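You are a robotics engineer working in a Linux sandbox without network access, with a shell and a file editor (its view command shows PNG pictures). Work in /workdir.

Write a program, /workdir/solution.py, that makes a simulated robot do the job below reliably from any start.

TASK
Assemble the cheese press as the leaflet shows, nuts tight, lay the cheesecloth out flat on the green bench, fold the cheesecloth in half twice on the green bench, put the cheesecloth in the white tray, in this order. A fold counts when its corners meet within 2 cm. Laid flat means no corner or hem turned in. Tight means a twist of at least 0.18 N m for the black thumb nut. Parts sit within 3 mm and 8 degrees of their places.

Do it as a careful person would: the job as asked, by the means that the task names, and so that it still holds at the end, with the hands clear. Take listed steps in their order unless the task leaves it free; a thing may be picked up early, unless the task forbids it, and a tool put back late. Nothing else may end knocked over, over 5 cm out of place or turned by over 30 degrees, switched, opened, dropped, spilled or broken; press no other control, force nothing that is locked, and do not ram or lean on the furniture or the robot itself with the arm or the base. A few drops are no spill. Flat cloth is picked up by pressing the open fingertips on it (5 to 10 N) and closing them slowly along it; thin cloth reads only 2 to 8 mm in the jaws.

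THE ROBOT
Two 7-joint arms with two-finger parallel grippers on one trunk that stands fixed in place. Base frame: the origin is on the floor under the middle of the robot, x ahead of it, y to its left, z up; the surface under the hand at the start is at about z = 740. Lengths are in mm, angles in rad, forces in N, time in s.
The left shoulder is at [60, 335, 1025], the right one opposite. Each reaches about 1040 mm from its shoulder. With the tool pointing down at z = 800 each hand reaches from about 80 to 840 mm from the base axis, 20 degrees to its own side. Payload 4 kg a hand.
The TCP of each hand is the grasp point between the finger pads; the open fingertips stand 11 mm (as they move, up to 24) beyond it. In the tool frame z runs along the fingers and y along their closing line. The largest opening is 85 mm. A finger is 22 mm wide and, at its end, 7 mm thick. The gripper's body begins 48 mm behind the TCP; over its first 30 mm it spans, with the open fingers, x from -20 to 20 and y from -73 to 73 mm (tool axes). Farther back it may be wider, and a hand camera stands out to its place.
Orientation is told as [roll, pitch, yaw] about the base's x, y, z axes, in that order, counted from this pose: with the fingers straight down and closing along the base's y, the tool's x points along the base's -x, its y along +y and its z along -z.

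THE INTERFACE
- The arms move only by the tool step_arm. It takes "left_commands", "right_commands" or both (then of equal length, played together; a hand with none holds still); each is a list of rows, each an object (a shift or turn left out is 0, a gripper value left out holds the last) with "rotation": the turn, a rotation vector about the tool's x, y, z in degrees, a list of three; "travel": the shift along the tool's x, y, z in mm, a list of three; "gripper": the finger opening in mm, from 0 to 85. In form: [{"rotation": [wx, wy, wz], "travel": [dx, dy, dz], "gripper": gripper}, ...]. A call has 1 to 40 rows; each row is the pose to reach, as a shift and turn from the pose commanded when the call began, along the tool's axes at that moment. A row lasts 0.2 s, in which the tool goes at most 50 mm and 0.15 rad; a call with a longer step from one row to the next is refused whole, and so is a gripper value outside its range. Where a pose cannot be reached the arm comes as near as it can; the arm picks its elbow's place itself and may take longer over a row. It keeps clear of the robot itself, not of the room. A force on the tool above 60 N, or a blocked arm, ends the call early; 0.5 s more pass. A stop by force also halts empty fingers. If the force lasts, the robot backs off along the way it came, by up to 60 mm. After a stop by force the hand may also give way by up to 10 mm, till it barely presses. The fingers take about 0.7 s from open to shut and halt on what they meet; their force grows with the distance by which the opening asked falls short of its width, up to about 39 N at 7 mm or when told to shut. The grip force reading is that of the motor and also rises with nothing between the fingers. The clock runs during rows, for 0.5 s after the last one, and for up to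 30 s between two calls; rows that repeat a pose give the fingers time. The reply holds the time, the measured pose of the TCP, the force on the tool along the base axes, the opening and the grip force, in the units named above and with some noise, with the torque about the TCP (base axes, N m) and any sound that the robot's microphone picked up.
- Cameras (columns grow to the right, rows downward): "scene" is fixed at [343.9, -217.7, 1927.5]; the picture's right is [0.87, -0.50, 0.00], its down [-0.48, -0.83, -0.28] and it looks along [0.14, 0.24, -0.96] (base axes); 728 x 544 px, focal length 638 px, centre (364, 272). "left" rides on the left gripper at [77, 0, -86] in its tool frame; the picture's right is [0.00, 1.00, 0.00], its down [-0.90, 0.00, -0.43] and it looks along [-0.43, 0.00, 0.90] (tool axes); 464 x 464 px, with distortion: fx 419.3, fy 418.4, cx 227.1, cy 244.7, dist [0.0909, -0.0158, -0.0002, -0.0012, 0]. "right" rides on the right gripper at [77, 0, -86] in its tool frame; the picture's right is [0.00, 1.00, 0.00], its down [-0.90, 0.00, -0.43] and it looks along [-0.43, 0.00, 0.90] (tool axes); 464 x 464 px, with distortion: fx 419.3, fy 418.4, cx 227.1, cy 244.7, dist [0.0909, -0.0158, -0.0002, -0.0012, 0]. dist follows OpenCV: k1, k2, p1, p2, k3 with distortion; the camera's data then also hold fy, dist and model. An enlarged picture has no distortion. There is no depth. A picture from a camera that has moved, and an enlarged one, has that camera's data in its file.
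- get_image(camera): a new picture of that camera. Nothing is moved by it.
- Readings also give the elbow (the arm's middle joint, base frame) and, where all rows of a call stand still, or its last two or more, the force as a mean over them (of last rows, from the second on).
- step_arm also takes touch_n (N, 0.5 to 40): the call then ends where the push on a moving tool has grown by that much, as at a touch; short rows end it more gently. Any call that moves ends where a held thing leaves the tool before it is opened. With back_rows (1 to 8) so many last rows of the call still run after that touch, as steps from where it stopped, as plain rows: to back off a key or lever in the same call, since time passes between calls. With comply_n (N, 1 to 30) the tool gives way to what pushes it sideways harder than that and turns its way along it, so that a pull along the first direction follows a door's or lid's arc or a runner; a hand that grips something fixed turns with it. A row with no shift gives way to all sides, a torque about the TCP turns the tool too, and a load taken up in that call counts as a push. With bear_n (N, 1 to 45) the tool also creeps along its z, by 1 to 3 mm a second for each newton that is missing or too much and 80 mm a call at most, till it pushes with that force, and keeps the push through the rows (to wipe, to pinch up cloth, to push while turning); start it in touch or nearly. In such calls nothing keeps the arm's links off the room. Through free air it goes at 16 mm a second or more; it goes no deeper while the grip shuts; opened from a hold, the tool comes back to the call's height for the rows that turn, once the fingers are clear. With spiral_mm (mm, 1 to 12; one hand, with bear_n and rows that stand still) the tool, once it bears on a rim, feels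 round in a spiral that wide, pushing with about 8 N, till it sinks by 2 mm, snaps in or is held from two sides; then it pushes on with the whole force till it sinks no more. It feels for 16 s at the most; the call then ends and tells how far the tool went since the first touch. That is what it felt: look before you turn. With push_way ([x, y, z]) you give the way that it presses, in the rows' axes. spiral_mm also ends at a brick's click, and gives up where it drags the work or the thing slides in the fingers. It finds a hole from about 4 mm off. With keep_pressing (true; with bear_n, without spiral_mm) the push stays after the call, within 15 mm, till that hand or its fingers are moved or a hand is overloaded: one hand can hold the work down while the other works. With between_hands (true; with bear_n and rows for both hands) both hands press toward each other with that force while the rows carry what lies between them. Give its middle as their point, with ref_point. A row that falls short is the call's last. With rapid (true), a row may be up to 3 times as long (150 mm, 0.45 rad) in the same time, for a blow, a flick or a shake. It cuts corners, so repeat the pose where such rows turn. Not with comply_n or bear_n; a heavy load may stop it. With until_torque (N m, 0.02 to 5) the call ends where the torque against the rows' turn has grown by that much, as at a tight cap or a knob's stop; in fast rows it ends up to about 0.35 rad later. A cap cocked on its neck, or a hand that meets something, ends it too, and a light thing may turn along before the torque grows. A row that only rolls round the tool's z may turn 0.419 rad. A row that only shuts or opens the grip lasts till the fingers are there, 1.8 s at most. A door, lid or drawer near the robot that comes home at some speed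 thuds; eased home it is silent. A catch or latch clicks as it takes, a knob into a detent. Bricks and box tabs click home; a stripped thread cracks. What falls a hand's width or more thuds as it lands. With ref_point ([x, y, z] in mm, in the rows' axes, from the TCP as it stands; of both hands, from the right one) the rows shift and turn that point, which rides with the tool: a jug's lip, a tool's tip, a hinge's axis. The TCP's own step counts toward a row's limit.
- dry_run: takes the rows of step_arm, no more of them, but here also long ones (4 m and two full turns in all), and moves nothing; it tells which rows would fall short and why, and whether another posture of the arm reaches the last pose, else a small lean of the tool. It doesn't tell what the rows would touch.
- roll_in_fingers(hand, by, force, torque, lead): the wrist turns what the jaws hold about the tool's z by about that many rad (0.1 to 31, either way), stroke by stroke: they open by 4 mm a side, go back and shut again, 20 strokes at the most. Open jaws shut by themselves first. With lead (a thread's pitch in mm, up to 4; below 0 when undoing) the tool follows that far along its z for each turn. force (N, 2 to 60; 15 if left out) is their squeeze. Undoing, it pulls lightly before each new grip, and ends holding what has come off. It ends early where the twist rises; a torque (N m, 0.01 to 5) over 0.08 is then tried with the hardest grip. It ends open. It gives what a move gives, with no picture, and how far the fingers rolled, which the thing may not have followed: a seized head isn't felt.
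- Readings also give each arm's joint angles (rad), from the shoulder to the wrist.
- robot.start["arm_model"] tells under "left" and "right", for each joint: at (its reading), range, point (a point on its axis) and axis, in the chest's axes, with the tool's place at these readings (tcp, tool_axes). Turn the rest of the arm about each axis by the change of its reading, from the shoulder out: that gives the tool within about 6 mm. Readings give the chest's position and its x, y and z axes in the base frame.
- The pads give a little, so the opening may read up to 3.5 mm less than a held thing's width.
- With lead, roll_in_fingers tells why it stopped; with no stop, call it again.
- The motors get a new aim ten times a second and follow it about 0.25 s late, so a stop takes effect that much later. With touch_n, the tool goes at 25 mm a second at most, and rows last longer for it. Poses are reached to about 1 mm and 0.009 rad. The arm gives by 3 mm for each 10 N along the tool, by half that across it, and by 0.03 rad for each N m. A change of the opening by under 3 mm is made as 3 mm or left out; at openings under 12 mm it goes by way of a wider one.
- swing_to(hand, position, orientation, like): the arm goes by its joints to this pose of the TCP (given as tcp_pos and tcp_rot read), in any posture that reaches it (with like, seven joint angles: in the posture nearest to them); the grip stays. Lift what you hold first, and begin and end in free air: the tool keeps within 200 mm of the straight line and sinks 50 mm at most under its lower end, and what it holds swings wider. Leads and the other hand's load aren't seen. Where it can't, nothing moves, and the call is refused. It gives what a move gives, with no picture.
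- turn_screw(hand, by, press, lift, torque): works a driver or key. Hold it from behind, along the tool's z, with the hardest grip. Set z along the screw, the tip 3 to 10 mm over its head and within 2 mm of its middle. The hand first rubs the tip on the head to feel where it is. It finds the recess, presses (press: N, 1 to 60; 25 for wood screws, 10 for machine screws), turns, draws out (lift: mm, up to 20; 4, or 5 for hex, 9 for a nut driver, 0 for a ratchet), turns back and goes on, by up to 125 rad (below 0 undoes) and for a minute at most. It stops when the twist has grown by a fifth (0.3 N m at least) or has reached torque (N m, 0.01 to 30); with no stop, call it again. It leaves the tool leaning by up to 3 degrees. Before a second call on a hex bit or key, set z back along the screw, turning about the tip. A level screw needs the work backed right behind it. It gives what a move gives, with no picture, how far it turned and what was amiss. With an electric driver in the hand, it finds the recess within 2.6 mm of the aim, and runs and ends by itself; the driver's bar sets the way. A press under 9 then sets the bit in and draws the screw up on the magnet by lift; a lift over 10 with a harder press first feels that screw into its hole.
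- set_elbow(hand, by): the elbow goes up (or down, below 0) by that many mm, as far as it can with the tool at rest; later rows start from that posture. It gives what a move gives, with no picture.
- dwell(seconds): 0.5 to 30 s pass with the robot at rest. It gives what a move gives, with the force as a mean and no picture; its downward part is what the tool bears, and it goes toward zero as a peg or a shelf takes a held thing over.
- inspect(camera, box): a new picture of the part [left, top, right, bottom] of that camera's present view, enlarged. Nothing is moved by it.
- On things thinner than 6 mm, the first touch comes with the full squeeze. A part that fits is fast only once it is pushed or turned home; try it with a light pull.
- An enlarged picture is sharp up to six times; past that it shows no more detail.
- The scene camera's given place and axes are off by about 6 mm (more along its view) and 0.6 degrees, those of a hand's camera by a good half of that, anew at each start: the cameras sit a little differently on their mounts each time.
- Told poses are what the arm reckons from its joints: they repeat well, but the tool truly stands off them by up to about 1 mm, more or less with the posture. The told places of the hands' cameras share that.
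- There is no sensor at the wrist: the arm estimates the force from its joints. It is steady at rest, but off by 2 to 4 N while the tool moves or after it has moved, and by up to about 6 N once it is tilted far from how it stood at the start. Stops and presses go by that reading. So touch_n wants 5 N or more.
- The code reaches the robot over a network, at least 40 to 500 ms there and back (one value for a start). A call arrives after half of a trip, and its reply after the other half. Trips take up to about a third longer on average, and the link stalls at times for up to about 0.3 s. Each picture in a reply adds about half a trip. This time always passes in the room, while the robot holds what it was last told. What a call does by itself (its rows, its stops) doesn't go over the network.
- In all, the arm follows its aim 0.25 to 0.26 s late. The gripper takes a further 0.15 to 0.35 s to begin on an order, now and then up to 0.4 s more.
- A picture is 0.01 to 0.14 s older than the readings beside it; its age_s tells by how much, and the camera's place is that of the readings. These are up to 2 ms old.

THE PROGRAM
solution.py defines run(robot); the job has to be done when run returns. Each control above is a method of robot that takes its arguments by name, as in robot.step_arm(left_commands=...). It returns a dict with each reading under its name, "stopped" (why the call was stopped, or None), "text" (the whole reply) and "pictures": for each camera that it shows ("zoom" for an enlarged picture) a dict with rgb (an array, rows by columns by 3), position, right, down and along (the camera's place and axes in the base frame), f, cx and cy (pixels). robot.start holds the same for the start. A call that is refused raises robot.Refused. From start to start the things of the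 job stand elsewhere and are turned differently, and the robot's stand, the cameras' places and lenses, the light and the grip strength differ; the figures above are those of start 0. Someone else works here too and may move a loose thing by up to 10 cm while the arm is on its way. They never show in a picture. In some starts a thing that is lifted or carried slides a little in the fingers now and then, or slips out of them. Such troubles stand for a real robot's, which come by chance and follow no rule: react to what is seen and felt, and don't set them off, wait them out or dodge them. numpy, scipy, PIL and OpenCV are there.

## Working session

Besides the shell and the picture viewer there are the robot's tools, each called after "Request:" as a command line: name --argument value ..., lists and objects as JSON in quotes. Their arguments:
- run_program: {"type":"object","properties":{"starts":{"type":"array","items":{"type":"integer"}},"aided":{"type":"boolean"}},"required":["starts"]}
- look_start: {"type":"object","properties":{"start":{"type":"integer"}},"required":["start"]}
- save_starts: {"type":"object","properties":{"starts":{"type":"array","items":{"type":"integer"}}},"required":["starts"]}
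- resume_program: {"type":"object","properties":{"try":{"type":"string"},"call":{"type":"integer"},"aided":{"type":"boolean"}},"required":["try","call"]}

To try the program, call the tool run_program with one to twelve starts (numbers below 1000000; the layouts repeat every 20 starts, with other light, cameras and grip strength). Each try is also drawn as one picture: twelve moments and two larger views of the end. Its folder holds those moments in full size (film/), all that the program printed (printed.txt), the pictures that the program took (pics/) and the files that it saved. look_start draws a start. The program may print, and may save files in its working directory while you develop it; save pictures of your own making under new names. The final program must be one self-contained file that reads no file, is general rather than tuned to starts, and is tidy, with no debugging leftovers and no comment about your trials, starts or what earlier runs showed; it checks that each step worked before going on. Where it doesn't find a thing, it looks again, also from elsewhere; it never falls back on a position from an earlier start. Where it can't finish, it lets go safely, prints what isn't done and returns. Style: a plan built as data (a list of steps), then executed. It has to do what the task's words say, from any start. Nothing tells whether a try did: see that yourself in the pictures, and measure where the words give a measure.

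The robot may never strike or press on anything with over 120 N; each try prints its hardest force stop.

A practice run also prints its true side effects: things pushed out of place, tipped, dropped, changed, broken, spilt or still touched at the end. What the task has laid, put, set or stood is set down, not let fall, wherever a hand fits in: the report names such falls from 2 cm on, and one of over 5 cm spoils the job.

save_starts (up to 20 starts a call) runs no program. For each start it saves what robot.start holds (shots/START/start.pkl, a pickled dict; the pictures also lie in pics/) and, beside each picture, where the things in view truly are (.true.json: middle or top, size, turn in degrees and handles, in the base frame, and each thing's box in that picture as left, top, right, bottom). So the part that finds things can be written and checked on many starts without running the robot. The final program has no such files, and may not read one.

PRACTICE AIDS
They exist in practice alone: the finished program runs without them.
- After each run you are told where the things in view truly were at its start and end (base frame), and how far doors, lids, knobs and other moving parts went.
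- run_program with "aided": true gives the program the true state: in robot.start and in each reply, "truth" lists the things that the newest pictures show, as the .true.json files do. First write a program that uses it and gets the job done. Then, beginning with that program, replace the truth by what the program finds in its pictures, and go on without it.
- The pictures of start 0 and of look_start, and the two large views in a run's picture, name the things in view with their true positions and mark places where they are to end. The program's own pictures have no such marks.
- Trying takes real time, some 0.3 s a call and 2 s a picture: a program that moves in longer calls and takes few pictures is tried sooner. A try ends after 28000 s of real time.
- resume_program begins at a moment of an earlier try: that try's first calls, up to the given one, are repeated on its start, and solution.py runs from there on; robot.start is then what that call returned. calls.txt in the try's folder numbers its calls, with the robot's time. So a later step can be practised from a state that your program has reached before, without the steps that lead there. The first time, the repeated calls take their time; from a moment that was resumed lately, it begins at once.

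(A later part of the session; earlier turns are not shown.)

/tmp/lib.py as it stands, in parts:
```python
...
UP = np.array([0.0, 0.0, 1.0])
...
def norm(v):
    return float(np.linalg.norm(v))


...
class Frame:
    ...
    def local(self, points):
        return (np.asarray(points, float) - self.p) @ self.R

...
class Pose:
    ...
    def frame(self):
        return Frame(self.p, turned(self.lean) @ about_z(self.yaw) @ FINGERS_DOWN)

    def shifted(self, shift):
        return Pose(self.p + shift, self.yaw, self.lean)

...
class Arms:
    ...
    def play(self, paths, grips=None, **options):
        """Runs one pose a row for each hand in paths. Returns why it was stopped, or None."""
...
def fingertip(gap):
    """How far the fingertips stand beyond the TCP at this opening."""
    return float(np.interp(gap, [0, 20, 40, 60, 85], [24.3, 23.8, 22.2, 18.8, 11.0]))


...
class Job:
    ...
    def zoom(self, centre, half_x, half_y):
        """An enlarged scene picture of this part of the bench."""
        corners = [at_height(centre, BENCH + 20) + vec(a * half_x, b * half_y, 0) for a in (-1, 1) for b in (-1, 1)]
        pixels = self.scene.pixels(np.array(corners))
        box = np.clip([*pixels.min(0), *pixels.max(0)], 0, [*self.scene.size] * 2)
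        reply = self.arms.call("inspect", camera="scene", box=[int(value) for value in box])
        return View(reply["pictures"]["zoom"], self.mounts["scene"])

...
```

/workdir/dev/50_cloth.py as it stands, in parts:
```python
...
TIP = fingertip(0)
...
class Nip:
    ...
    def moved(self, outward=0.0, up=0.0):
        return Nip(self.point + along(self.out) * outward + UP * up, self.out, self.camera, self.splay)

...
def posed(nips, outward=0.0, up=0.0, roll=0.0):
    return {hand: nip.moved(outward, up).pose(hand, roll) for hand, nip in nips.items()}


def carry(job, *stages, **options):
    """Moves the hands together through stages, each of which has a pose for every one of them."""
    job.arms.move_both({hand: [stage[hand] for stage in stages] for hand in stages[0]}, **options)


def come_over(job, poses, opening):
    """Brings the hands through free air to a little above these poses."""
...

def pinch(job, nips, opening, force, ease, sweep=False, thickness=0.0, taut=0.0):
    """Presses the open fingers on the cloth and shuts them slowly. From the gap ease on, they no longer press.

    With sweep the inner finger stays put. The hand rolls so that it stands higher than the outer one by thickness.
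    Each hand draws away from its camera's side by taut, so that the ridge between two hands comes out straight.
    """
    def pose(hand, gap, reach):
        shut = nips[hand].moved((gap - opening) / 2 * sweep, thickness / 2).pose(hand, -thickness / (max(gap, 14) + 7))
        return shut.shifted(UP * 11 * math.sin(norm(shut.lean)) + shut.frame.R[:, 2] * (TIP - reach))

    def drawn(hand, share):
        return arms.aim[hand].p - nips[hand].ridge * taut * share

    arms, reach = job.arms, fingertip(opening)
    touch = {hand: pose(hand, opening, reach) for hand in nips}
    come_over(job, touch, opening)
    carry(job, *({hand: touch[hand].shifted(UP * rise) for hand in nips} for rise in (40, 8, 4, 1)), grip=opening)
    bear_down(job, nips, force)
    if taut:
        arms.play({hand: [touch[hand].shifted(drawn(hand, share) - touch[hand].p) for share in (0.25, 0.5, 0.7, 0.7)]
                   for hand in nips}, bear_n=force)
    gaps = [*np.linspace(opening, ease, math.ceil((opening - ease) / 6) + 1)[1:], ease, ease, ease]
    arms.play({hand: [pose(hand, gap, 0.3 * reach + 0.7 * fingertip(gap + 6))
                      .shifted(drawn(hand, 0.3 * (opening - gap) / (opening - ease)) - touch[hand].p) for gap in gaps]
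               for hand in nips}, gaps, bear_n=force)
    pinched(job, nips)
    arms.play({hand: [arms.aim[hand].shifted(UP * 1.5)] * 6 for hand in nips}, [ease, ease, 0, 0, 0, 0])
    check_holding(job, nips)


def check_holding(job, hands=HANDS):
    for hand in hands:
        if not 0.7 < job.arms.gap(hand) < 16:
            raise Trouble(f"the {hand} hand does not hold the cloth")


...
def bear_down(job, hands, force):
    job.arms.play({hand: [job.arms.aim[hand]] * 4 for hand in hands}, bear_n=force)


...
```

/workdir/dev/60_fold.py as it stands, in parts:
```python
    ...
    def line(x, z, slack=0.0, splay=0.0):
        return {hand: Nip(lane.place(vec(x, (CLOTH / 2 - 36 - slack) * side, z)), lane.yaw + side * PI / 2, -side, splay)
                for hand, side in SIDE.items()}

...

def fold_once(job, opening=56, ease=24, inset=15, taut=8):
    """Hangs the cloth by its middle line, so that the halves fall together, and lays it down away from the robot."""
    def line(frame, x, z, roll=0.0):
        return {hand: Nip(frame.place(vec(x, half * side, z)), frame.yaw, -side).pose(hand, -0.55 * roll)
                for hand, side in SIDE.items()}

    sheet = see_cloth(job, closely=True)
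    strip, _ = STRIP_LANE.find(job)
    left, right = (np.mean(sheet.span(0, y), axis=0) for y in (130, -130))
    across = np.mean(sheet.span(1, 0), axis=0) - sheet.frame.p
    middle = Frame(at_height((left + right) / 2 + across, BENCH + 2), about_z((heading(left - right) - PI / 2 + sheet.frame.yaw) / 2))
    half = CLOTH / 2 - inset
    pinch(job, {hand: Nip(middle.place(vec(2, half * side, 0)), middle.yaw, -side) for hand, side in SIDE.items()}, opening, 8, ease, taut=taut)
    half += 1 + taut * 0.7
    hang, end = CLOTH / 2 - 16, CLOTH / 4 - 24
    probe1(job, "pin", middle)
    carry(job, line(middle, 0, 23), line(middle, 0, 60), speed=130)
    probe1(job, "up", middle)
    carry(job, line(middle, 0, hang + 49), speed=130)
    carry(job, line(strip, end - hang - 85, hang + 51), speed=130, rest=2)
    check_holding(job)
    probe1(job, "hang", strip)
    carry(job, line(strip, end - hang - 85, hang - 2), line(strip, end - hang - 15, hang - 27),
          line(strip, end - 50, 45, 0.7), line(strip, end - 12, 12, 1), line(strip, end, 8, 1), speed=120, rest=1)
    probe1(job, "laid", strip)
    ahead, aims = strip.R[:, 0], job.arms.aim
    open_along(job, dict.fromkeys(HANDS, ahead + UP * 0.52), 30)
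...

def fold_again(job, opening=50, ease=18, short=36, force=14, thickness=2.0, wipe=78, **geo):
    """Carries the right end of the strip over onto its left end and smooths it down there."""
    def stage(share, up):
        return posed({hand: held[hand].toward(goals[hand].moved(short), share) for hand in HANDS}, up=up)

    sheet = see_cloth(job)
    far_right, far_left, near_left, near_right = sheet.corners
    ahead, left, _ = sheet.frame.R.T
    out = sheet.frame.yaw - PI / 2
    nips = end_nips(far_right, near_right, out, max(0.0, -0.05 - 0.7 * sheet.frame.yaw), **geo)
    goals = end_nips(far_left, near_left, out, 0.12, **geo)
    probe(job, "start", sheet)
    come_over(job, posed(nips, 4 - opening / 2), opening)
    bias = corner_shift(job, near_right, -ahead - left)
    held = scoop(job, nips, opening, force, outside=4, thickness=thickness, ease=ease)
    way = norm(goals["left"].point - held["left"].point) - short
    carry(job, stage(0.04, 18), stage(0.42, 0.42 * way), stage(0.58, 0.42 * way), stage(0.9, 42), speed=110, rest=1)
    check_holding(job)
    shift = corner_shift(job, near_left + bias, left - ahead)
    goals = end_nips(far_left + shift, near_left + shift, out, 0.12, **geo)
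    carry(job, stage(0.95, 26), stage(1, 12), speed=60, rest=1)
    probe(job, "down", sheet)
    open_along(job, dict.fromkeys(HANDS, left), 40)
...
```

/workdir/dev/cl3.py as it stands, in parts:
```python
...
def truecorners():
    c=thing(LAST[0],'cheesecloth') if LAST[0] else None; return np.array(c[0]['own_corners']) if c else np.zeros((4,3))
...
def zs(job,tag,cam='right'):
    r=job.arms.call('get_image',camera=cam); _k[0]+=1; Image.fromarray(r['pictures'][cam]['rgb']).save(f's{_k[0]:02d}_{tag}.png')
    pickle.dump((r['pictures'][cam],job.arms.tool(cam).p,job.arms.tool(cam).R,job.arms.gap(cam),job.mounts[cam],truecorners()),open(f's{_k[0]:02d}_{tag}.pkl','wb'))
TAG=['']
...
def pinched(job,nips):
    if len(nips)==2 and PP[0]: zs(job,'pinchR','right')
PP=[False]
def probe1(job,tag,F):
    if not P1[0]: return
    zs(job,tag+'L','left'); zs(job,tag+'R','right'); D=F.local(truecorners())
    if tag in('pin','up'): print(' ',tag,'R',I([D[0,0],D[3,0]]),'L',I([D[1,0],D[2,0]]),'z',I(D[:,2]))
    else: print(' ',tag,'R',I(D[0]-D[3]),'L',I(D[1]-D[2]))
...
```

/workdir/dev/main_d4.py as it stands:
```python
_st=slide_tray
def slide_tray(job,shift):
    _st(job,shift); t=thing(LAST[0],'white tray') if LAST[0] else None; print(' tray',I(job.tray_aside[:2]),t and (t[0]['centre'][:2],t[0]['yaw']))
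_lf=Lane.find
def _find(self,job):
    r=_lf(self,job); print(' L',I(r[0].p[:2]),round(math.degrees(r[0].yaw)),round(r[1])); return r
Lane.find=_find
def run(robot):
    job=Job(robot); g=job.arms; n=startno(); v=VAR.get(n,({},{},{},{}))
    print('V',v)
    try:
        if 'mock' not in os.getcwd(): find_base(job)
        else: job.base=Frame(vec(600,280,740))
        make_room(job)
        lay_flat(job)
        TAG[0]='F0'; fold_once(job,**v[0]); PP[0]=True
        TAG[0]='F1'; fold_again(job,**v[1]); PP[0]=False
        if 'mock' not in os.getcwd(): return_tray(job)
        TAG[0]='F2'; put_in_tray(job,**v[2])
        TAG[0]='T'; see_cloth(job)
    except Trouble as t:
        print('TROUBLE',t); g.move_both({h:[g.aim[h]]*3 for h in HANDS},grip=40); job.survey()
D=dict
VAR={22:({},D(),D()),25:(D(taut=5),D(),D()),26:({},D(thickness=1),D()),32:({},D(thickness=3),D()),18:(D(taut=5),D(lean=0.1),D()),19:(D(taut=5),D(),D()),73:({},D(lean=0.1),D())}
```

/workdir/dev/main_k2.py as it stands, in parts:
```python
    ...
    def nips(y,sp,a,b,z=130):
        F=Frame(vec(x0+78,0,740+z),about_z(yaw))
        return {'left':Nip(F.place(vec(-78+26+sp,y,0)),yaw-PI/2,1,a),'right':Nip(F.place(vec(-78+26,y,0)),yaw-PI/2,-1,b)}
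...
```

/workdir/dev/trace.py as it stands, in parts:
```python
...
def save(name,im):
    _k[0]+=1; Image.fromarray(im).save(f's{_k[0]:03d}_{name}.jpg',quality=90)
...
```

```bash
cd /workdir; for d in runs/062_*; do echo "$(basename $d) $(sed -n '1p;/^F0/,$p' $d/log.txt | grep -v '^ L\|^F0\|^ *q \|: *$\|stops so far' | cut -c1-120| tr '\n' ';' | sed 's/, /,/g; s/  */ /g')"; done; python3 - <<'E'
from PIL import Image, ImageDraw
import glob
W=Image.new('RGB',(1500,1000))
for k,r in enumerate((18,26,32,73,74,76,60)):
  for j,h in enumerate(('upL','upR')):
    i=Image.open(glob.glob(f'runs/062_start{r}/*{h}.png')[0]).crop((0,100,464,464)).resize((300,235)); ImageDraw.Draw(i).text((5,5),f'{r}{h}',fill='red'); n=k*2+j; W.paste(i,(n%4*300,n//4*235))
W.crop((0,0,1200,940)).save('v/a.png')
E
```

```text
062_start18 V {'taut': 5}; b -5 -1; g 3.5 1.9; pin R [119,-133] L [132,-134] z [-1,-1,-1,-1]; up R [104,-116] L [97,-116] z [-1,-1,-1,-1]; g 2.6 1.9; hang R [5,7,1] L [6,1,12]; laid R [11,5,-1] L [16,3,0]; #97 step_arm: right hand out of reach,approached as far as the arm can: row 4 (row 4: joint 6 at its end (1 is at the;F1 [159,314] miss [10,6,-1] [16,4,0];
062_start26 V {}; b -1 2; g 3.2 3.2; pin R [134,-134] L [140,-126] z [-1,-1,-1,-1]; up R [107,-111] L [115,-115] z [-1,-1,-1,-1]; g 2.3 2.0; hang R [4,-9,7] L [9,-8,-6]; laid R [8,-7,-2] L [-4,-9,1]; #97 step_arm: left hand out of reach,approached as far as the arm can: row 4 (row 4: joint 6 at its end (1 is at the ;F1 [156,321] miss [7,-7,-1] [-5,-8,1];
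062_start32 V {'opening': 52,'ease': 14,'taut': 0,'inset': 27}; b -1 2; g 2.0 2.0; pin R [144,-134] L [142,-136] z [-1,-1,-1,1]; up R [117,-115] L [119,-119] z [-1,-1,-1,0]; g 2.0 2.0; hang R [-2,-3,1] L [1,-1,0]; laid R [-1,-3,-1] L [0,-2,-2];F1 [158,317] miss [-1,-3,-2] [0,-2,-2];
062_start60 V {'opening': 54,'ease': 16,'taut': 0,'inset': 48}; b -1 1; g 1.6 1.6; pin R [140,-135] L [142,-138] z [-1,-1,-1,0]; up R [117,-113] L [115,-121] z [-1,-1,-1,-1]; g 1.6 1.6; hang R [4,1,-5] L [19,3,3]; laid R [-5,4,-2] L [3,4,-1];F1 [156,314] miss [-6,3,-1] [2,5,0];
062_start73 V {'opening': 52,'ease': 14,'taut': 0,'inset': 27}; b -3 0; g 2.0 2.0; pin R [138,-132] L [141,-137] z [-1,-1,-1,-1]; up R [108,-116] L [115,-118] z [-1,-1,-1,0]; g 2.0 2.0; hang R [3,-4,1] L [-2,-2,0]; laid R [2,-2,-2] L [1,-3,0];F1 [157,317] miss [2,-2,-2] [1,-3,0];
062_start74 V {'opening': 54,'ease': 16,'taut': 3,'inset': 7}; b -2 3; g 2.3 2.0; pin R [137,-121] L [142,-138] z [-1,-1,-1,1]; up R [113,-92] L [117,-113] z [-1,-1,-1,-1]; g 2.3 2.0; hang R [-7,4,-20] L [3,9,-6]; laid R [-22,8,-1] L [-1,8,-1];F1 [156,314] miss [-19,8,0] [-1,8,-1];
062_start76 V {'opening': 54,'ease': 16,'taut': 3,'inset': 7}; b 0 0; g 2.1 2.1; pin R [136,-135] L [138,-134] z [-1,-1,-1,-1]; up R [101,-114] L [111,-115] z [-1,-1,-1,-1]; g 2.1 2.1; hang R [9,1,5] L [2,3,-2]; laid R [4,3,-2] L [-1,2,-1];F1 [156,315] miss [4,4,-2] [-1,2,-1];
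```

View /workdir/v/a.png

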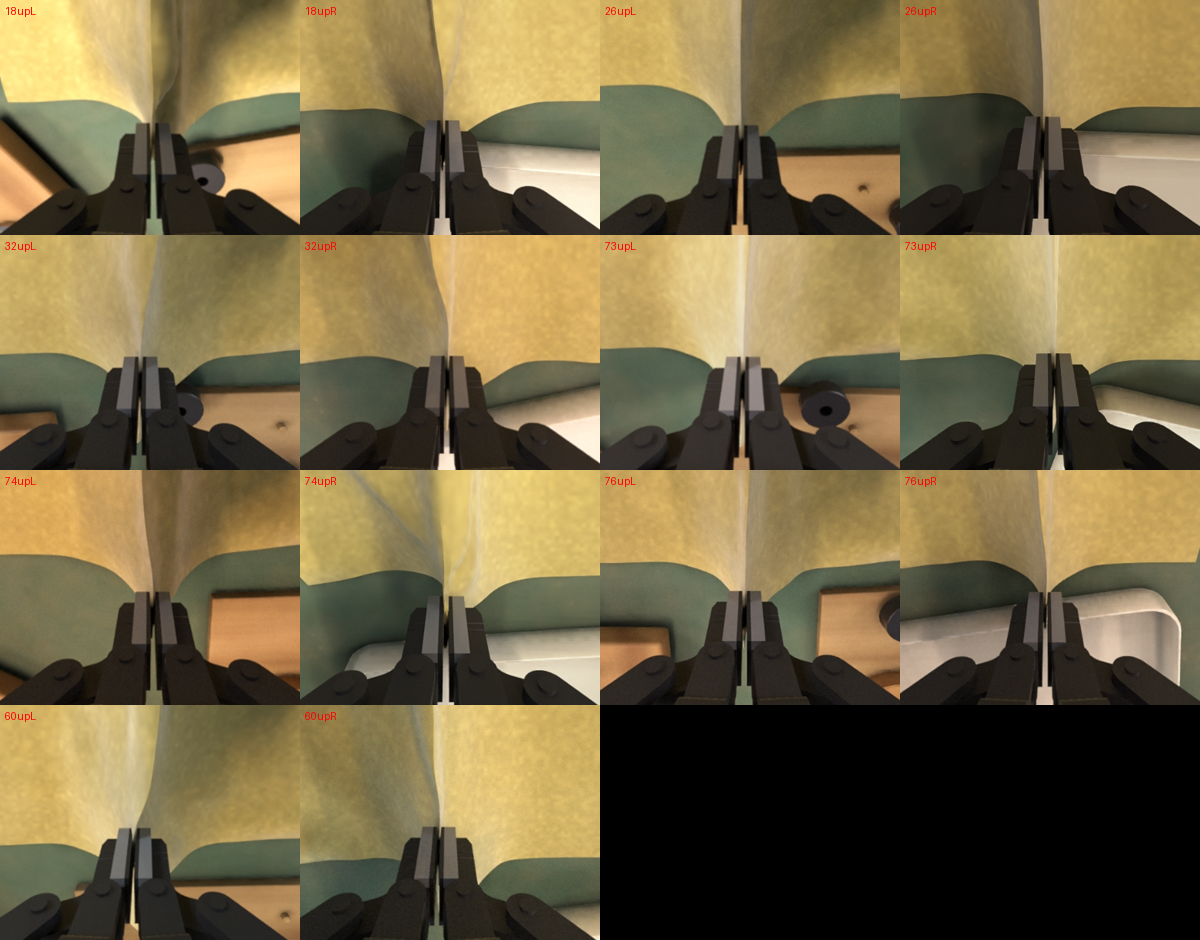

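```bash
cd /workdir; python3 - <<'E'
import re
s=open('dev/60_fold.py').read()
s=re.sub(r'    probe1\(.*\n','',s)
s=s.replace('''    carry(job, line(middle, 0, 23), line(middle, 0, 60), speed=130)
    carry(job, line(middle, 0, hang + 49), speed=130)
''','''    probe1(job, "pin", middle)
    carry(job, line(middle, 0, 23), line(middle, 0, hang + 49), speed=130)
''')
s=s.replace("def fold_once(job, opening=56, ease=24, inset=15, taut=8):","def fold_once(job, opening=50, ease=14, inset=27):").replace(", opening, 8, ease, taut=taut)",", opening, 8, ease)").replace("half += 1 + taut * 0.7","half += 2")
s=s.replace("thickness=2.0, wipe=78, **geo)","thickness=2.0, wipe=78, outside=7, **geo)").replace("posed(nips, 4 - opening / 2)","posed(nips, outside - opening / 2)").replace("force, outside=4, thickness=thickness, ease=ease)","force, outside=outside, thickness=thickness, ease=ease)")
open('dev/60_fold.py','w').write(s)
s=open('dev/50_cloth.py').read()
a=s.index('def pinch('); b=s.index('def check_holding')
s=s[:a]+'''def pinch(job, nips, opening, force, ease, sweep=False, thickness=0.0):
    """Presses the open fingers on the cloth and shuts them slowly. From the gap ease on, they no longer press.

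    With sweep the inner finger stays put. The hand rolls so that it stands higher than the outer one by thickness.
    """
    def pose(hand, gap, reach):
        shut = nips[hand].moved((gap - opening) / 2 * sweep, thickness / 2).pose(hand, -thickness / (max(gap, 14) + 7))
        return shut.shifted(UP * 11 * math.sin(norm(shut.lean)) + shut.frame.R[:, 2] * (TIP - reach))

    arms, reach = job.arms, fingertip(opening)
    touch = {hand: pose(hand, opening, reach) for hand in nips}
    come_over(job, touch, opening)
    carry(job, *({hand: touch[hand].shifted(UP * rise) for hand in nips} for rise in (40, 8, 4, 1)), grip=opening)
    bear_down(job, nips, force)
    gaps = [*np.linspace(opening, ease, math.ceil((opening - ease) / 6) + 1)[1:], ease, ease, ease]
    arms.play({hand: [pose(hand, gap, 0.3 * reach + 0.7 * fingertip(gap + 6)).shifted(arms.aim[hand].p - touch[hand].p)
                      for gap in gaps] for hand in nips}, gaps, bear_n=force)
    pinched(job, nips)
    arms.play({hand: [arms.aim[hand].shifted(UP * 1.5)] * 6 for hand in nips}, [ease, ease, 0, 0, 0, 0])
    check_holding(job, nips)


'''+s[b:]
open('dev/50_cloth.py','w').write(s)
s=open('dev/cl3.py').read()
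s=s.replace("    zs(job,tag+'L','left'); zs(job,tag+'R','right'); D=F.local(truecorners())","    zs(job,tag+'S','scene' and 'left'); v=job.zoom(F.p,200,200); D=F.local(truecorners())")
s=s.replace("if len(nips)==2 and PP[0]: zs(job,'pinchR','right')","if len(nips)==2 and PP[0]: zs(job,'pinchR','right'); zs(job,'pinchL','left')")
open('dev/cl3.py','w').write(s)
s=open('dev/main_d4.py').read()
s=s.replace("TAG[0]='F0'; fold_once","P1[0]=True; TAG[0]='F0'; fold_once")
s=s[:s.index('VAR={')]+"VAR={22:({},D(),D()),25:({},D(),D()),26:({},D(),D()),32:({},D(),D()),18:({},D(opening=48),D()),19:({},D(opening=48),D()),73:({},D(opening=48),D())}\n"
open('dev/main_d4.py','w').write(s)
E
dev/build.sh dev/aid.py dev/cl3.py dev/main_d4.py; python3 dev/mock.py 22 2>&1 | tail -5
```

```text
22 calls 119 T [245, 206] SPREAD 342/342 x [129, 140, -153, -116] y [-89, 96, 105, -112] z [1, 1, 1, 1]
```

Request:
run_program --starts '[22,25,26,32,18,19,73]' --aided true

```text
start 22: the program ran to its end; ended at 398 s after 147 calls; force stops 0; side effects: none; picture: runs/063_start22/film.png
truly, at the start (base frame, mm): cheese press base middle [597.0, 275.0, 810.0], turned -96.0 degrees; cheese hoop middle [385.0, 418.0, 775.0], turned 34.0 degrees; wooden follower middle [393.0, 289.0, 784.0], turned -93.0 degrees; press bar middle [286.0, 355.0, 766.0], turned -93.0 degrees; black thumb nut middle [317.0, 185.0, 757.0], turned 146.0 degrees; black thumb nut middle [443.0, 214.0, 757.0], turned 1.0 degrees; cheesecloth middle [451.0, 38.0, 749.0], its own corners [[574.0, -84.0, 741.0], [598.0, 100.0, 741.0], [307.0, 129.0, 741.0], [328.0, -90.0, 741.0]], 57% lying open; green bench top [613.0, -120.0, 740.0], turned -90.0 degrees; cloth tray top [566.0, -282.0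, 744.0], turned -106.0 degrees; press parts board middle [354.0, 316.0, 748.0], turned -93.0 degrees; white tray middle [566.0, -282.0, 755.0], turned -106.0 degrees
truly, at the end (base frame, mm): cheese press base middle [597.0, 275.0, 810.0], turned -96.0 degrees; cheese hoop middle [385.0, 418.0, 775.0], turned 34.0 degrees; wooden follower middle [393.0, 289.0, 784.0], turned -93.0 degrees; press bar middle [286.0, 355.0, 766.0], turned -93.0 degrees; black thumb nut middle [317.0, 185.0, 757.0], turned 146.0 degrees; black thumb nut middle [443.0, 214.0, 757.0], turned 1.0 degrees; cheesecloth middle [574.0, -270.0, 748.0], its own corners [[528.0, -171.0, 750.0], [536.0, -176.0, 745.0], [534.0, -178.0, 745.0], [536.0, -170.0, 759.0]], 27% lying open; green bench top [613.0, -120.0, 740.0], turned -90.0 degrees; cloth tray top [564.0, -286.0, 744.0], turned -105.0 degrees; brown shorts middle [611.0, -582.0, 772.0], its own corners (two of the hem, then the upper outer ends) [[568.0, -543.0, 741.0], [588.0, -649.0, 741.0], [616.0, -661.0, 763.0], [525.0, -550.0, 741.0]], the middle of its top edge [625.0, -662.0, 791.0], 21% lying open; press parts board middle [354.0, 316.0, 748.0], turned -93.0 degrees

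start 25: the program ran to its end; ended at 330 s after 147 calls; force stops 0; side effects: none; picture: runs/063_start25/film.png
truly, at the start (base frame, mm): cheese press base middle [585.0, 391.0, 810.0], turned 58.0 degrees; cheese hoop middle [376.0, 476.0, 775.0], turned -125.0 degrees; wooden follower middle [365.0, 340.0, 784.0], turned -63.0 degrees; press bar middle [250.0, 421.0, 755.0], turned 87.0 degrees; black thumb nut middle [412.0, 258.0, 757.0], turned -5.0 degrees; black thumb nut middle [280.0, 274.0, 758.0], turned 130.0 degrees; cheesecloth middle [446.0, 37.0, 751.0], its own corners [[536.0, -100.0, 741.0], [606.0, 76.0, 741.0], [325.0, 157.0, 741.0], [305.0, -64.0, 741.0]], 57% lying open; green bench top [613.0, -70.0, 740.0], turned -90.0 degrees; cloth tray top [532.0, -245.0, 744.0], turned -118.0 degrees; white tray middle [532.0, -245.0, 755.0], turned -118.0 degrees; press parts board middle [359.0, 368.0, 748.0], turned -90.0 degrees; cheese press leaflet middle [880.0, 5.0, 873.0], turned -87.0 degrees
truly, at the end (base frame, mm): cheese press base middle [585.0, 391.0, 810.0], turned 58.0 degrees; cheese hoop middle [376.0, 476.0, 775.0], turned -125.0 degrees; wooden follower middle [365.0, 340.0, 784.0], turned -63.0 degrees; press bar middle [250.0, 421.0, 755.0], turned 87.0 degrees; black thumb nut middle [412.0, 258.0, 757.0], turned -5.0 degrees; black thumb nut middle [280.0, 274.0, 758.0], turned 130.0 degrees; cheesecloth middle [529.0, -233.0, 748.0], its own corners [[504.0, -136.0, 754.0], [481.0, -152.0, 745.0], [491.0, -135.0, 745.0], [483.0, -126.0, 759.0]], 28% lying open; green bench top [613.0, -70.0, 740.0], turned -90.0 degrees; cloth tray top [529.0, -247.0, 744.0], turned -118.0 degrees;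 brown shorts middle [610.0, -533.0, 772.0], its own corners (two of the hem, then the upper outer ends) [[567.0, -497.0, 741.0], [588.0, -599.0, 741.0], [617.0, -611.0, 763.0], [522.0, -504.0, 741.0]], the middle of its top edge [625.0, -613.0, 791.0], 21% lying open; press parts board middle [359.0, 368.0, 748.0], turned -90.0 degrees

start 26: the program ran to its end; ended at 345 s after 147 calls; force stops 0; side effects: none; picture: runs/063_start26/film.png
truly, at the start (base frame, mm): cheese press base middle [635.0, 329.0, 810.0], turned 163.0 degrees; cheese hoop middle [440.0, 410.0, 775.0], turned -90.0 degrees; wooden follower middle [440.0, 300.0, 784.0], turned -90.0 degrees; press bar middle [292.0, 408.0, 755.0], turned 90.0 degrees; black thumb nut middle [341.0, 179.0, 750.0], turned -99.0 degrees; black thumb nut middle [363.0, 243.0, 757.0], turned -157.0 degrees; cheesecloth middle [522.0, -5.0, 749.0], its own corners [[639.0, -109.0, 741.0], [669.0, 60.0, 741.0], [385.0, 95.0, 741.0], [389.0, -127.0, 741.0]], 57% lying open; green bench top [663.0, -120.0, 740.0], turned -90.0 degrees; cloth tray top [576.0, -262.0, 744.0], turned -93.0 degrees; white tray middle [576.0, -262.0, 755.0], turned -93.0 degrees; press parts board middle [400.0, 325.0, 748.0], turned -90.0 degrees
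truly, at the end (base frame, mm): cheese press base middle [635.0, 329.0, 810.0], turned 163.0 degrees; cheese hoop middle [440.0, 410.0, 775.0], turned -90.0 degrees; wooden follower middle [440.0, 300.0, 784.0], turned -90.0 degrees; press bar middle [292.0, 408.0, 755.0], turned 90.0 degrees; black thumb nut middle [341.0, 179.0, 750.0], turned -99.0 degrees; black thumb nut middle [363.0, 243.0, 757.0], turned -157.0 degrees; cheesecloth middle [582.0, -241.0, 749.0], its own corners [[502.0, -184.0, 766.0], [527.0, -165.0, 745.0], [525.0, -158.0, 745.0], [525.0, -149.0, 762.0]], 27% lying open; green bench top [663.0, -120.0, 740.0], turned -90.0 degrees; cloth tray top [574.0, -268.0, 744.0], turned -93.0 degrees; brown shorts middle [661.0, -582.0, 772.0], its own corners (two of the hem, then the upper outer ends) [[618.0, -543.0, 741.0], [638.0, -650.0, 741.0], [666.0, -661.0, 763.0], [575.0, -550.0, 741.0]], the middle of its top edge [674.0, -662.0, 791.0], 21% lying open; press parts board middle [400.0, 325.0, 748.0], turned -90.0 degrees

start 32: the program ran to its end; ended at 376 s after 149 calls; force stops 0; side effects: none; picture: runs/063_start32/film.png
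truly, at the start (base frame, mm): cheese press base middle [630.0, 204.0, 810.0], turned -85.0 degrees; cheese hoop middle [436.0, 295.0, 775.0], turned -86.0 degrees; wooden follower middle [408.0, 177.0, 784.0], turned 0.0 degrees; press bar middle [303.0, 100.0, 756.0], turned 94.0 degrees; black thumb nut middle [488.0, 80.0, 757.0], turned 83.0 degrees; black thumb nut middle [500.0, 184.0, 757.0], turned -114.0 degrees; cheesecloth middle [525.0, -115.0, 750.0], its own corners [[632.0, -209.0, 741.0], [678.0, -65.0, 741.0], [391.0, -12.0, 741.0], [388.0, -231.0, 741.0]], 56% lying open; green bench top [663.0, -220.0, 740.0], turned -90.0 degrees; cloth tray top [598.0, -360.0, 744.0], turned -71.0 degrees; press parts board middle [402.0, 207.0, 748.0], turned -86.0 degrees; white tray middle [598.0, -360.0, 755.0], turned -71.0 degrees
truly, at the end (base frame, mm): cheese press base middle [630.0, 204.0, 810.0], turned -85.0 degrees; cheese hoop middle [436.0, 295.0, 775.0], turned -86.0 degrees; wooden follower middle [408.0, 177.0, 784.0], turned 0.0 degrees; press bar middle [303.0, 100.0, 756.0], turned 94.0 degrees; black thumb nut middle [488.0, 80.0, 757.0], turned 83.0 degrees; black thumb nut middle [500.0, 184.0, 757.0], turned -114.0 degrees; cheesecloth middle [591.0, -347.0, 747.0], its own corners [[493.0, -301.0, 765.0], [501.0, -300.0, 745.0], [502.0, -299.0, 746.0], [498.0, -296.0, 757.0]], 27% lying open; green bench top [663.0, -220.0, 740.0], turned -90.0 degrees; cloth tray top [598.0, -363.0, 744.0], turned -70.0 degrees; brown shorts middle [661.0, -682.0, 772.0], its own corners (two of the hem, then the upper outer ends) [[618.0, -643.0, 741.0], [638.0, -749.0, 741.0], [666.0, -760.0, 763.0], [575.0, -650.0, 741.0]], the middle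 of its top edge [675.0, -762.0, 791.0], 21% lying open; white tray middle [598.0, -363.0, 755.0], turned -70.0 degrees

start 18: the program ran to its end; ended at 357 s after 149 calls; force stops 0; side effects: none; picture: runs/063_start18/film.png
truly, at the start (base frame, mm): cheese press base middle [626.0, 271.0, 810.0], turned -68.0 degrees; cheese hoop middle [423.0, 442.0, 775.0], turned 85.0 degrees; wooden follower middle [430.0, 326.0, 784.0], turned 25.0 degrees; press bar middle [314.0, 368.0, 766.0], turned -87.0 degrees; black thumb nut middle [294.0, 229.0, 757.0], turned -166.0 degrees; black thumb nut middle [478.0, 220.0, 757.0], turned -41.0 degrees; cheesecloth middle [527.0, 39.0, 749.0], its own corners [[652.0, -75.0, 741.0], [677.0, 108.0, 741.0], [388.0, 136.0, 741.0], [402.0, -82.0, 741.0]], 59% lying open; green bench top [663.0, -120.0, 740.0], turned -90.0 degrees; cloth tray top [518.0, -263.0, 744.0], turned -105.0 degrees; white tray middle [518.0, -263.0, 755.0], turned -105.0 degrees; press parts board middle [386.0, 336.0, 748.0], turned -87.0 degrees
truly, at the end (base frame, mm): cheese press base middle [626.0, 271.0, 810.0], turned -68.0 degrees; cheese hoop middle [414.0, 458.0, 775.0], turned 88.0 degrees; wooden follower middle [426.0, 342.0, 784.0], turned 28.0 degrees; press bar middle [308.0, 379.0, 766.0], turned -85.0 degrees; black thumb nut middle [293.0, 239.0, 757.0], turned -164.0 degrees; black thumb nut middle [478.0, 250.0, 757.0], turned -45.0 degrees; cheesecloth middle [517.0, -241.0, 747.0], its own corners [[461.0, -142.0, 759.0], [460.0, -172.0, 745.0], [462.0, -170.0, 745.0], [463.0, -138.0, 757.0]], 29% lying open; green bench top [663.0, -120.0, 740.0], turned -90.0 degrees; cloth tray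 top [517.0, -262.0, 744.0], turned -105.0 degrees; brown shorts middle [661.0, -582.0, 772.0], its own corners (two of the hem, then the upper outer ends) [[618.0, -543.0, 741.0], [638.0, -649.0, 741.0], [666.0, -660.0, 763.0], [575.0, -550.0, 741.0]], the middle of its top edge [675.0, -662.0, 791.0], 21% lying open; press parts board middle [381.0, 351.0, 748.0], turned -85.0 degrees

start 19: the program ran to its end; ended at 371 s after 147 calls; force stops 0; side effects: none; picture: runs/063_start19/film.png
truly, at the start (base frame, mm): cheese press base middle [690.0, 213.0, 810.0], turned 25.0 degrees; cheese hoop middle [481.0, 359.0, 775.0], turned -89.0 degrees; wooden follower middle [469.0, 251.0, 784.0], turned 112.0 degrees; press bar middle [372.0, 307.0, 766.0], turned -89.0 degrees; black thumb nut middle [353.0, 156.0, 757.0], turned 155.0 degrees; black thumb nut middle [523.0, 130.0, 750.0], turned -137.0 degrees; cheesecloth middle [559.0, -65.0, 751.0], its own corners [[703.0, -154.0, 741.0], [705.0, 4.0, 741.0], [414.0, 25.0, 741.0], [436.0, -189.0, 741.0]], 57% lying open; green bench top [713.0, -170.0, 740.0], turned -90.0 degrees; cloth tray top [576.0, -362.0, 744.0], turned -113.0 degrees; press parts board middle [443.0, 273.0, 748.0], turned -89.0 degrees; white tray middle [576.0, -362.0, 755.0], turned -113.0 degrees
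truly, at the end (base frame, mm): cheese press base middle [690.0, 213.0, 810.0], turned 25.0 degrees; cheese hoop middle [481.0, 359.0, 775.0], turned -89.0 degrees; wooden follower middle [469.0, 251.0, 784.0], turned 112.0 degrees; press bar middle [372.0, 307.0, 766.0], turned -89.0 degrees; black thumb nut middle [353.0, 156.0, 757.0], turned 155.0 degrees; black thumb nut middle [523.0, 130.0, 750.0], turned -137.0 degrees; cheesecloth middle [586.0, -332.0, 747.0], its own corners [[533.0, -240.0, 762.0], [546.0, -236.0, 745.0], [548.0, -234.0, 745.0], [545.0, -241.0, 761.0]], 27% lying open; green bench top [713.0, -170.0, 740.0], turned -90.0 degrees; cloth tray top [575.0, -364.0, 744.0], turned -113.0 degrees; brown shorts middle [709.0, -637.0, 772.0], its own corners (two of the hem, then the upper outer ends) [[668.0, -604.0, 741.0], [688.0, -699.0, 741.0], [718.0, -712.0, 762.0], [621.0, -621.0, 741.0]], the middle of its top edge [727.0, -714.0, 790.0], 21% lying open; white tray middle [575.0, -364.0, 755.0], turned -113.0 degrees; press parts board middle [443.0, 273.0, 748.0], turned -89.0 degrees

start 73: the program ran to its end; ended at 314 s after 127 calls; force stops 0; side effects: none; picture: runs/063_start73/film.png
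truly, at the start (base frame, mm): cheese press base middle [640.0, 304.0, 810.0], turned -148.0 degrees; cheese hoop middle [421.0, 391.0, 775.0], turned 24.0 degrees; wooden follower middle [395.0, 248.0, 784.0], turned 89.0 degrees; press bar middle [312.0, 312.0, 766.0], turned -88.0 degrees; black thumb nut middle [290.0, 170.0, 757.0], turned 18.0 degrees; black thumb nut middle [415.0, 147.0, 757.0], turned 173.0 degrees; cheesecloth middle [509.0, -70.0, 751.0], its own corners [[639.0, -145.0, 741.0], [651.0, 20.0, 741.0], [358.0, 10.0, 741.0], [401.0, -207.0, 741.0]], 59% lying open; green bench top [663.0, -170.0, 740.0], turned -90.0 degrees; cloth tray top [595.0, -349.0, 744.0], turned -102.0 degrees; press parts board middle [383.0, 280.0, 748.0], turned -88.0 degrees; white tray middle [595.0, -349.0, 755.0], turned -102.0 degrees
truly, at the end (base frame, mm): cheese press base middle [640.0, 304.0, 810.0], turned -148.0 degrees; cheese hoop middle [421.0, 391.0, 775.0], turned 24.0 degrees; wooden follower middle [395.0, 248.0, 784.0], turned 89.0 degrees; press bar middle [312.0, 312.0, 766.0], turned -88.0 degrees; black thumb nut middle [290.0, 170.0, 757.0], turned 18.0 degrees; black thumb nut middle [415.0, 147.0, 757.0], turned 173.0 degrees; cheesecloth middle [599.0, -327.0, 747.0], its own corners [[534.0, -244.0, 762.0], [546.0, -241.0, 745.0], [548.0, -239.0, 745.0], [541.0, -242.0, 762.0]], 27% lying open; green bench top [663.0, -170.0, 740.0], turned -90.0 degrees; cloth tray top [595.0, -349.0, 744.0], turned -102.0 degrees; brown shorts middle [661.0, -632.0, 772.0], its own corners (two of the hem, then the upper outer ends) [[618.0, -593.0, 741.0], [638.0, -699.0, 741.0], [666.0, -710.0, 763.0], [575.0, -600.0, 741.0]], the middle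 of its top edge [675.0, -712.0, 791.0], 21% lying open; white tray middle [595.0, -349.0, 755.0], turned -102.0 degrees; press parts board middle [383.0, 280.0, 748.0], turned -88.0 degrees
```

```bash
cd /workdir; cat > dev/cs4.sh <<'E'
#!/bin/bash
for d in $(ls -d /workdir/runs/$1* | sort -V); do echo "## $(basename $d) $(sed -n '1p;/^F0/,$p' $d/log.txt | grep -v '^ L\|^F0\|^ *q \|: *$\|stops so far[^|]*$\|^ tray' | cut -c1-${2:-100}| tr '\n' ';' | sed 's/, /,/g; s/  */ /g; s/approached as far as the arm can//g') $(grep -A12 Traceback $d/printed.txt | tail -4)"; done
E
chmod +x dev/cs4.sh; dev/cs4.sh 063 130
```

```text
## 063_start18 V ({},{'opening': 48},{}); b -3 0; g 1.9 1.9; pin R [138,-132] L [139,-139] z [-1,-1,-1,-1]; g 1.9 1.9;F1 [157,315] miss [3,-3,-1] [-1,0,-1]; start x [-73,-79,-78,-76] y [-161,151,151,-158] c [-78,152]; se [1,-7]; b 21 [[-2,-24],[-5,-27]]; g 3.8 3.8; g 3.2 3.5; se [2,34] [-75,179] K [-76,156] [-75,155]; down x [-76,-74,-72,-78] y [154,155,159,146] z [9,0,1,11]; off x [-83,-76,-74,-84] y [180,160,164,185] z [16,1,1,16]; !! swing_to was refused: it found no way there; nothing moved;F2 [161,168] SPREAD 35/37 x [-4,3,4,-3] y [13,-17,-13,17] z [14,1,1,13]; b -124; g 6.1; g 4.8; g 4.8;T [160,169] SPREAD 34/36 x [-4,2,4,-3] y [13,-16,-14,17] z [19,5,5,17]; 
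## 063_start19 V ({},{'opening': 48},{}); b 0 1; g 3.1 2.5; pin R [140,-134] L [140,-134] z [-1,-1,-1,-1]; g 2.0 2.0;F1 [155,315] miss [1,-8,-1] [-2,-3,0]; start x [-76,-78,-76,-77] y [-161,153,156,-153] c [-76,154]; se [-6,0]; b 18 [[-5,-26],[-13,-28]]; g 6.4 5.9; g 3.6 3.9; se [1,2] [-81,157] K [-74,156] [-72,158]; down x [-76,-73,-71,-73] y [123,157,159,124] z [10,1,1,14]; off x [-75,-73,-71,-71] y [142,160,165,150] z [20,1,1,20];F2 [160,154] SPREAD 14/23 x [-7,2,3,2] y [-4,1,6,-3] z [19,1,1,18]; b -139; g 10.4; g 1.7; g 2.5;T [160,155] SPREAD 16/23 x [-8,2,3,3] y [-6,3,5,-2] z [22,5,5,21]; 
## 063_start22 V ({},{},{}); b -4 0; g 2.0 2.0; pin R [140,-133] L [140,-137] z [-1,-1,-1,-1]; g 2.0 2.0;F1 [155,315] miss [2,0,-2] [1,2,0]; start x [-73,-76,-77,-75] y [-159,155,153,-159] c [-76,155]; se [3,3]; b 22 [[-6,-24],[-5,-26]]; g 3.3 7.3; g 3.3 2.6; se [-4,-6] [-77,152] K [-77,151] [-78,148]; down x [-71,-70,-71,-77] y [115,157,156,114] z [16,1,1,12]; off x [-84,-71,-73,-81] y [165,160,159,169] z [11,1,1,17];F2 [162,155] SPREAD 13/20 x [-7,6,4,-3] y [2,1,1,-4] z [8,1,1,18]; b -134; g 4.3; g 3.3; g 3.6;T [159,152] SPREAD 9/16 x [-6,3,2,1] y [0,-1,-4,4] z [10,5,5,19]; 
## 063_start25 V ({},{},{}); b -1 4; g 1.6 2.0; pin R [135,-130] L [141,-138] z [-1,-1,-1,-1]; g 1.6 2.0;F1 [153,319] miss [23,-12,0] [-3,-13,1]; start x [-46,-77,-74,-69] y [-170,143,156,-158] c [-75,157]; se [2,-1]; b 33 [[9,-1],[-3,-24]]; g 11.6 9.6; g 10.8 8.8; se [1,-3] [-72,152] K [-73,138] [-70,153]; down x [7,-72,-69,-62] y [51,141,155,113] z [4,2,1,5]; off x [-6,-73,-70,-77] y [65,145,163,167] z [7,2,1,21];F2 [165,162] SPREAD 34/34 x [12,-2,0,-10] y [11,-19,-1,9] z [7,1,1,14]; b -134; g 10.8; g 10.8; g 10.8;T [167,156] SPREAD 28/30 x [13,-2,0,-11] y [7,-17,3,8] z [14,5,5,19]; 
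## 063_start26 V ({},{},{}); b -2 -1; g 2.0 2.0; pin R [138,-134] L [140,-136] z [-1,-1,-1,-1]; g 2.0 2.0; #89 step_arm: left hand out of reach,: row 4 (row 4: joint 6 at its end (1 is at the shoulder);;F1 [156,311] miss [3,2,-1] [5,3,0]; start x [-69,-69,-74,-72] y [-154,160,157,-156] c [-76,154]; se [-3,-3]; b 21 [[-8,-22],[-6,-25]]; g 3.2 5.6; g 3.2 3.6; se [2,-1] [-77,150] K [-67,157] [-73,157]; down x [-71,-66,-70,-73] y [118,159,162,117] z [6,1,1,7]; off x [-74,-77,-80,-71] y [131,166,172,190] z [23,1,1,17];F2 [158,146] SPREAD 46/48 x [-9,4,2,3] y [-30,4,11,14] z [23,1,1,17]; b -121; g 1.6; g 1.6; g 1.6;T [158,160] SPREAD 42/42 x [-14,7,4,3] y [-23,0,7,16] z [26,5,5,22]; 
## 063_start32 V ({},{},{}); b 0 0; g 2.0 2.0; pin R [144,-133] L [142,-137] z [-1,-1,-1,0]; g 2.0 2.0;F1 [158,318] miss [-1,-2,-2] [-1,-1,-1]; start x [-77,-77,-76,-76] y [-158,156,157,-156] c [-78,154]; se [-3,3]; b 18 [[-10,-27],[-12,-26]]; g 2.8 7.2; g 2.4 3.6; se [24,-8] [-58,149] K [-54,149] [-52,149]; down x [-51,-52,-50,-52] y [113,146,147,113] z [11,1,1,13]; off x [-36,-51,-49,-49] y [147,148,151,149] z [20,1,1,19]; !! swing_to was refused: it found no way there; nothing moved;F2 [161,156] SPREAD 19/27 x [8,-3,-2,-3] y [7,-8,-5,7] z [21,1,1,11]; b -136; g 3.6; g 2.8; g 2.8;T [162,155] SPREAD 9/22 x [-6,2,3,0] y [0,-2,-1,3] z [25,5,6,17]; 
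## 063_start73 V ({},{'opening': 48},{}); b -5 0; g 2.5 2.0; pin R [138,-135] L [137,-139] z [-1,-1,-1,-1]; g 2.5 2.0;F1 [156,317] miss [1,-1,-1] [0,-3,0]; start x [-74,-76,-76,-75] y [-160,152,155,-159] c [-76,154]; se [-2,0]; b 21 [[-5,-25],[-6,-26]]; g 8.8 6.5; g 3.5 6.5; se [5,1] [-73,155] K [-67,153] [-67,155]; down x [-70,-67,-67,-71] y [118,149,151,118] z [6,1,1,8]; off x [-73,-68,-67,-73] y [135,151,156,144] z [20,1,1,22];F2 [162,153] SPREAD 10/19 x [-6,3,4,-2] y [-1,-3,2,2] z [17,1,1,17]; b -136; g 7.2; g 5.2; g 5.5;T [160,152] SPREAD 15/23 x [-7,4,5,-1] y [-4,1,4,-1] z [22,5,5,22]; 
```

```bash
cd /workdir; ls runs/063_start26/*.png | xargs -n1 basename | tr '\n' ' '; python3 - <<'E'
from PIL import Image, ImageDraw
import glob
W=Image.new('RGB',(1600,960))
rows=[[('26','*pinchR',0),('26','*sight',1),('26','*down',0),('26','*off',0),('26','*zF2',0)],[('73','*pinchR',0),('73','*sight',1),('73','*down',0),('73','*off',0),('73','*zF2',0)],[('18','*sight',1),('32','*sight',1),('25','s0[5-7]_z',0),('22','s0[5-7]_z',0),('25','*zF1',0)]]
for a,row in enumerate(rows):
  for b,(r,p,k) in enumerate(row):
    f=sorted(glob.glob(f'runs/063_start{r}/{p}.png'))[k]; i=Image.open(f); w,h=i.size; i=i.crop(((w-h)//2,0,(w+h)//2,h)).resize((320,320)); ImageDraw.Draw(i).text((5,5),f[9:],fill='red'); W.paste(i,(b*320,a*320))
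W.save('v/a.png')
E
```

```text
film.png s01_z.png s02_z.png s03_z.png s04_zF0.png s05_pinS.png s06_z.png s07_zF1.png s08_sight.png s09_pinchR.png s10_pinchL.png s11_sight.png s12_down.png s13_off.png s14_zF2.png s15_zT.png 
```

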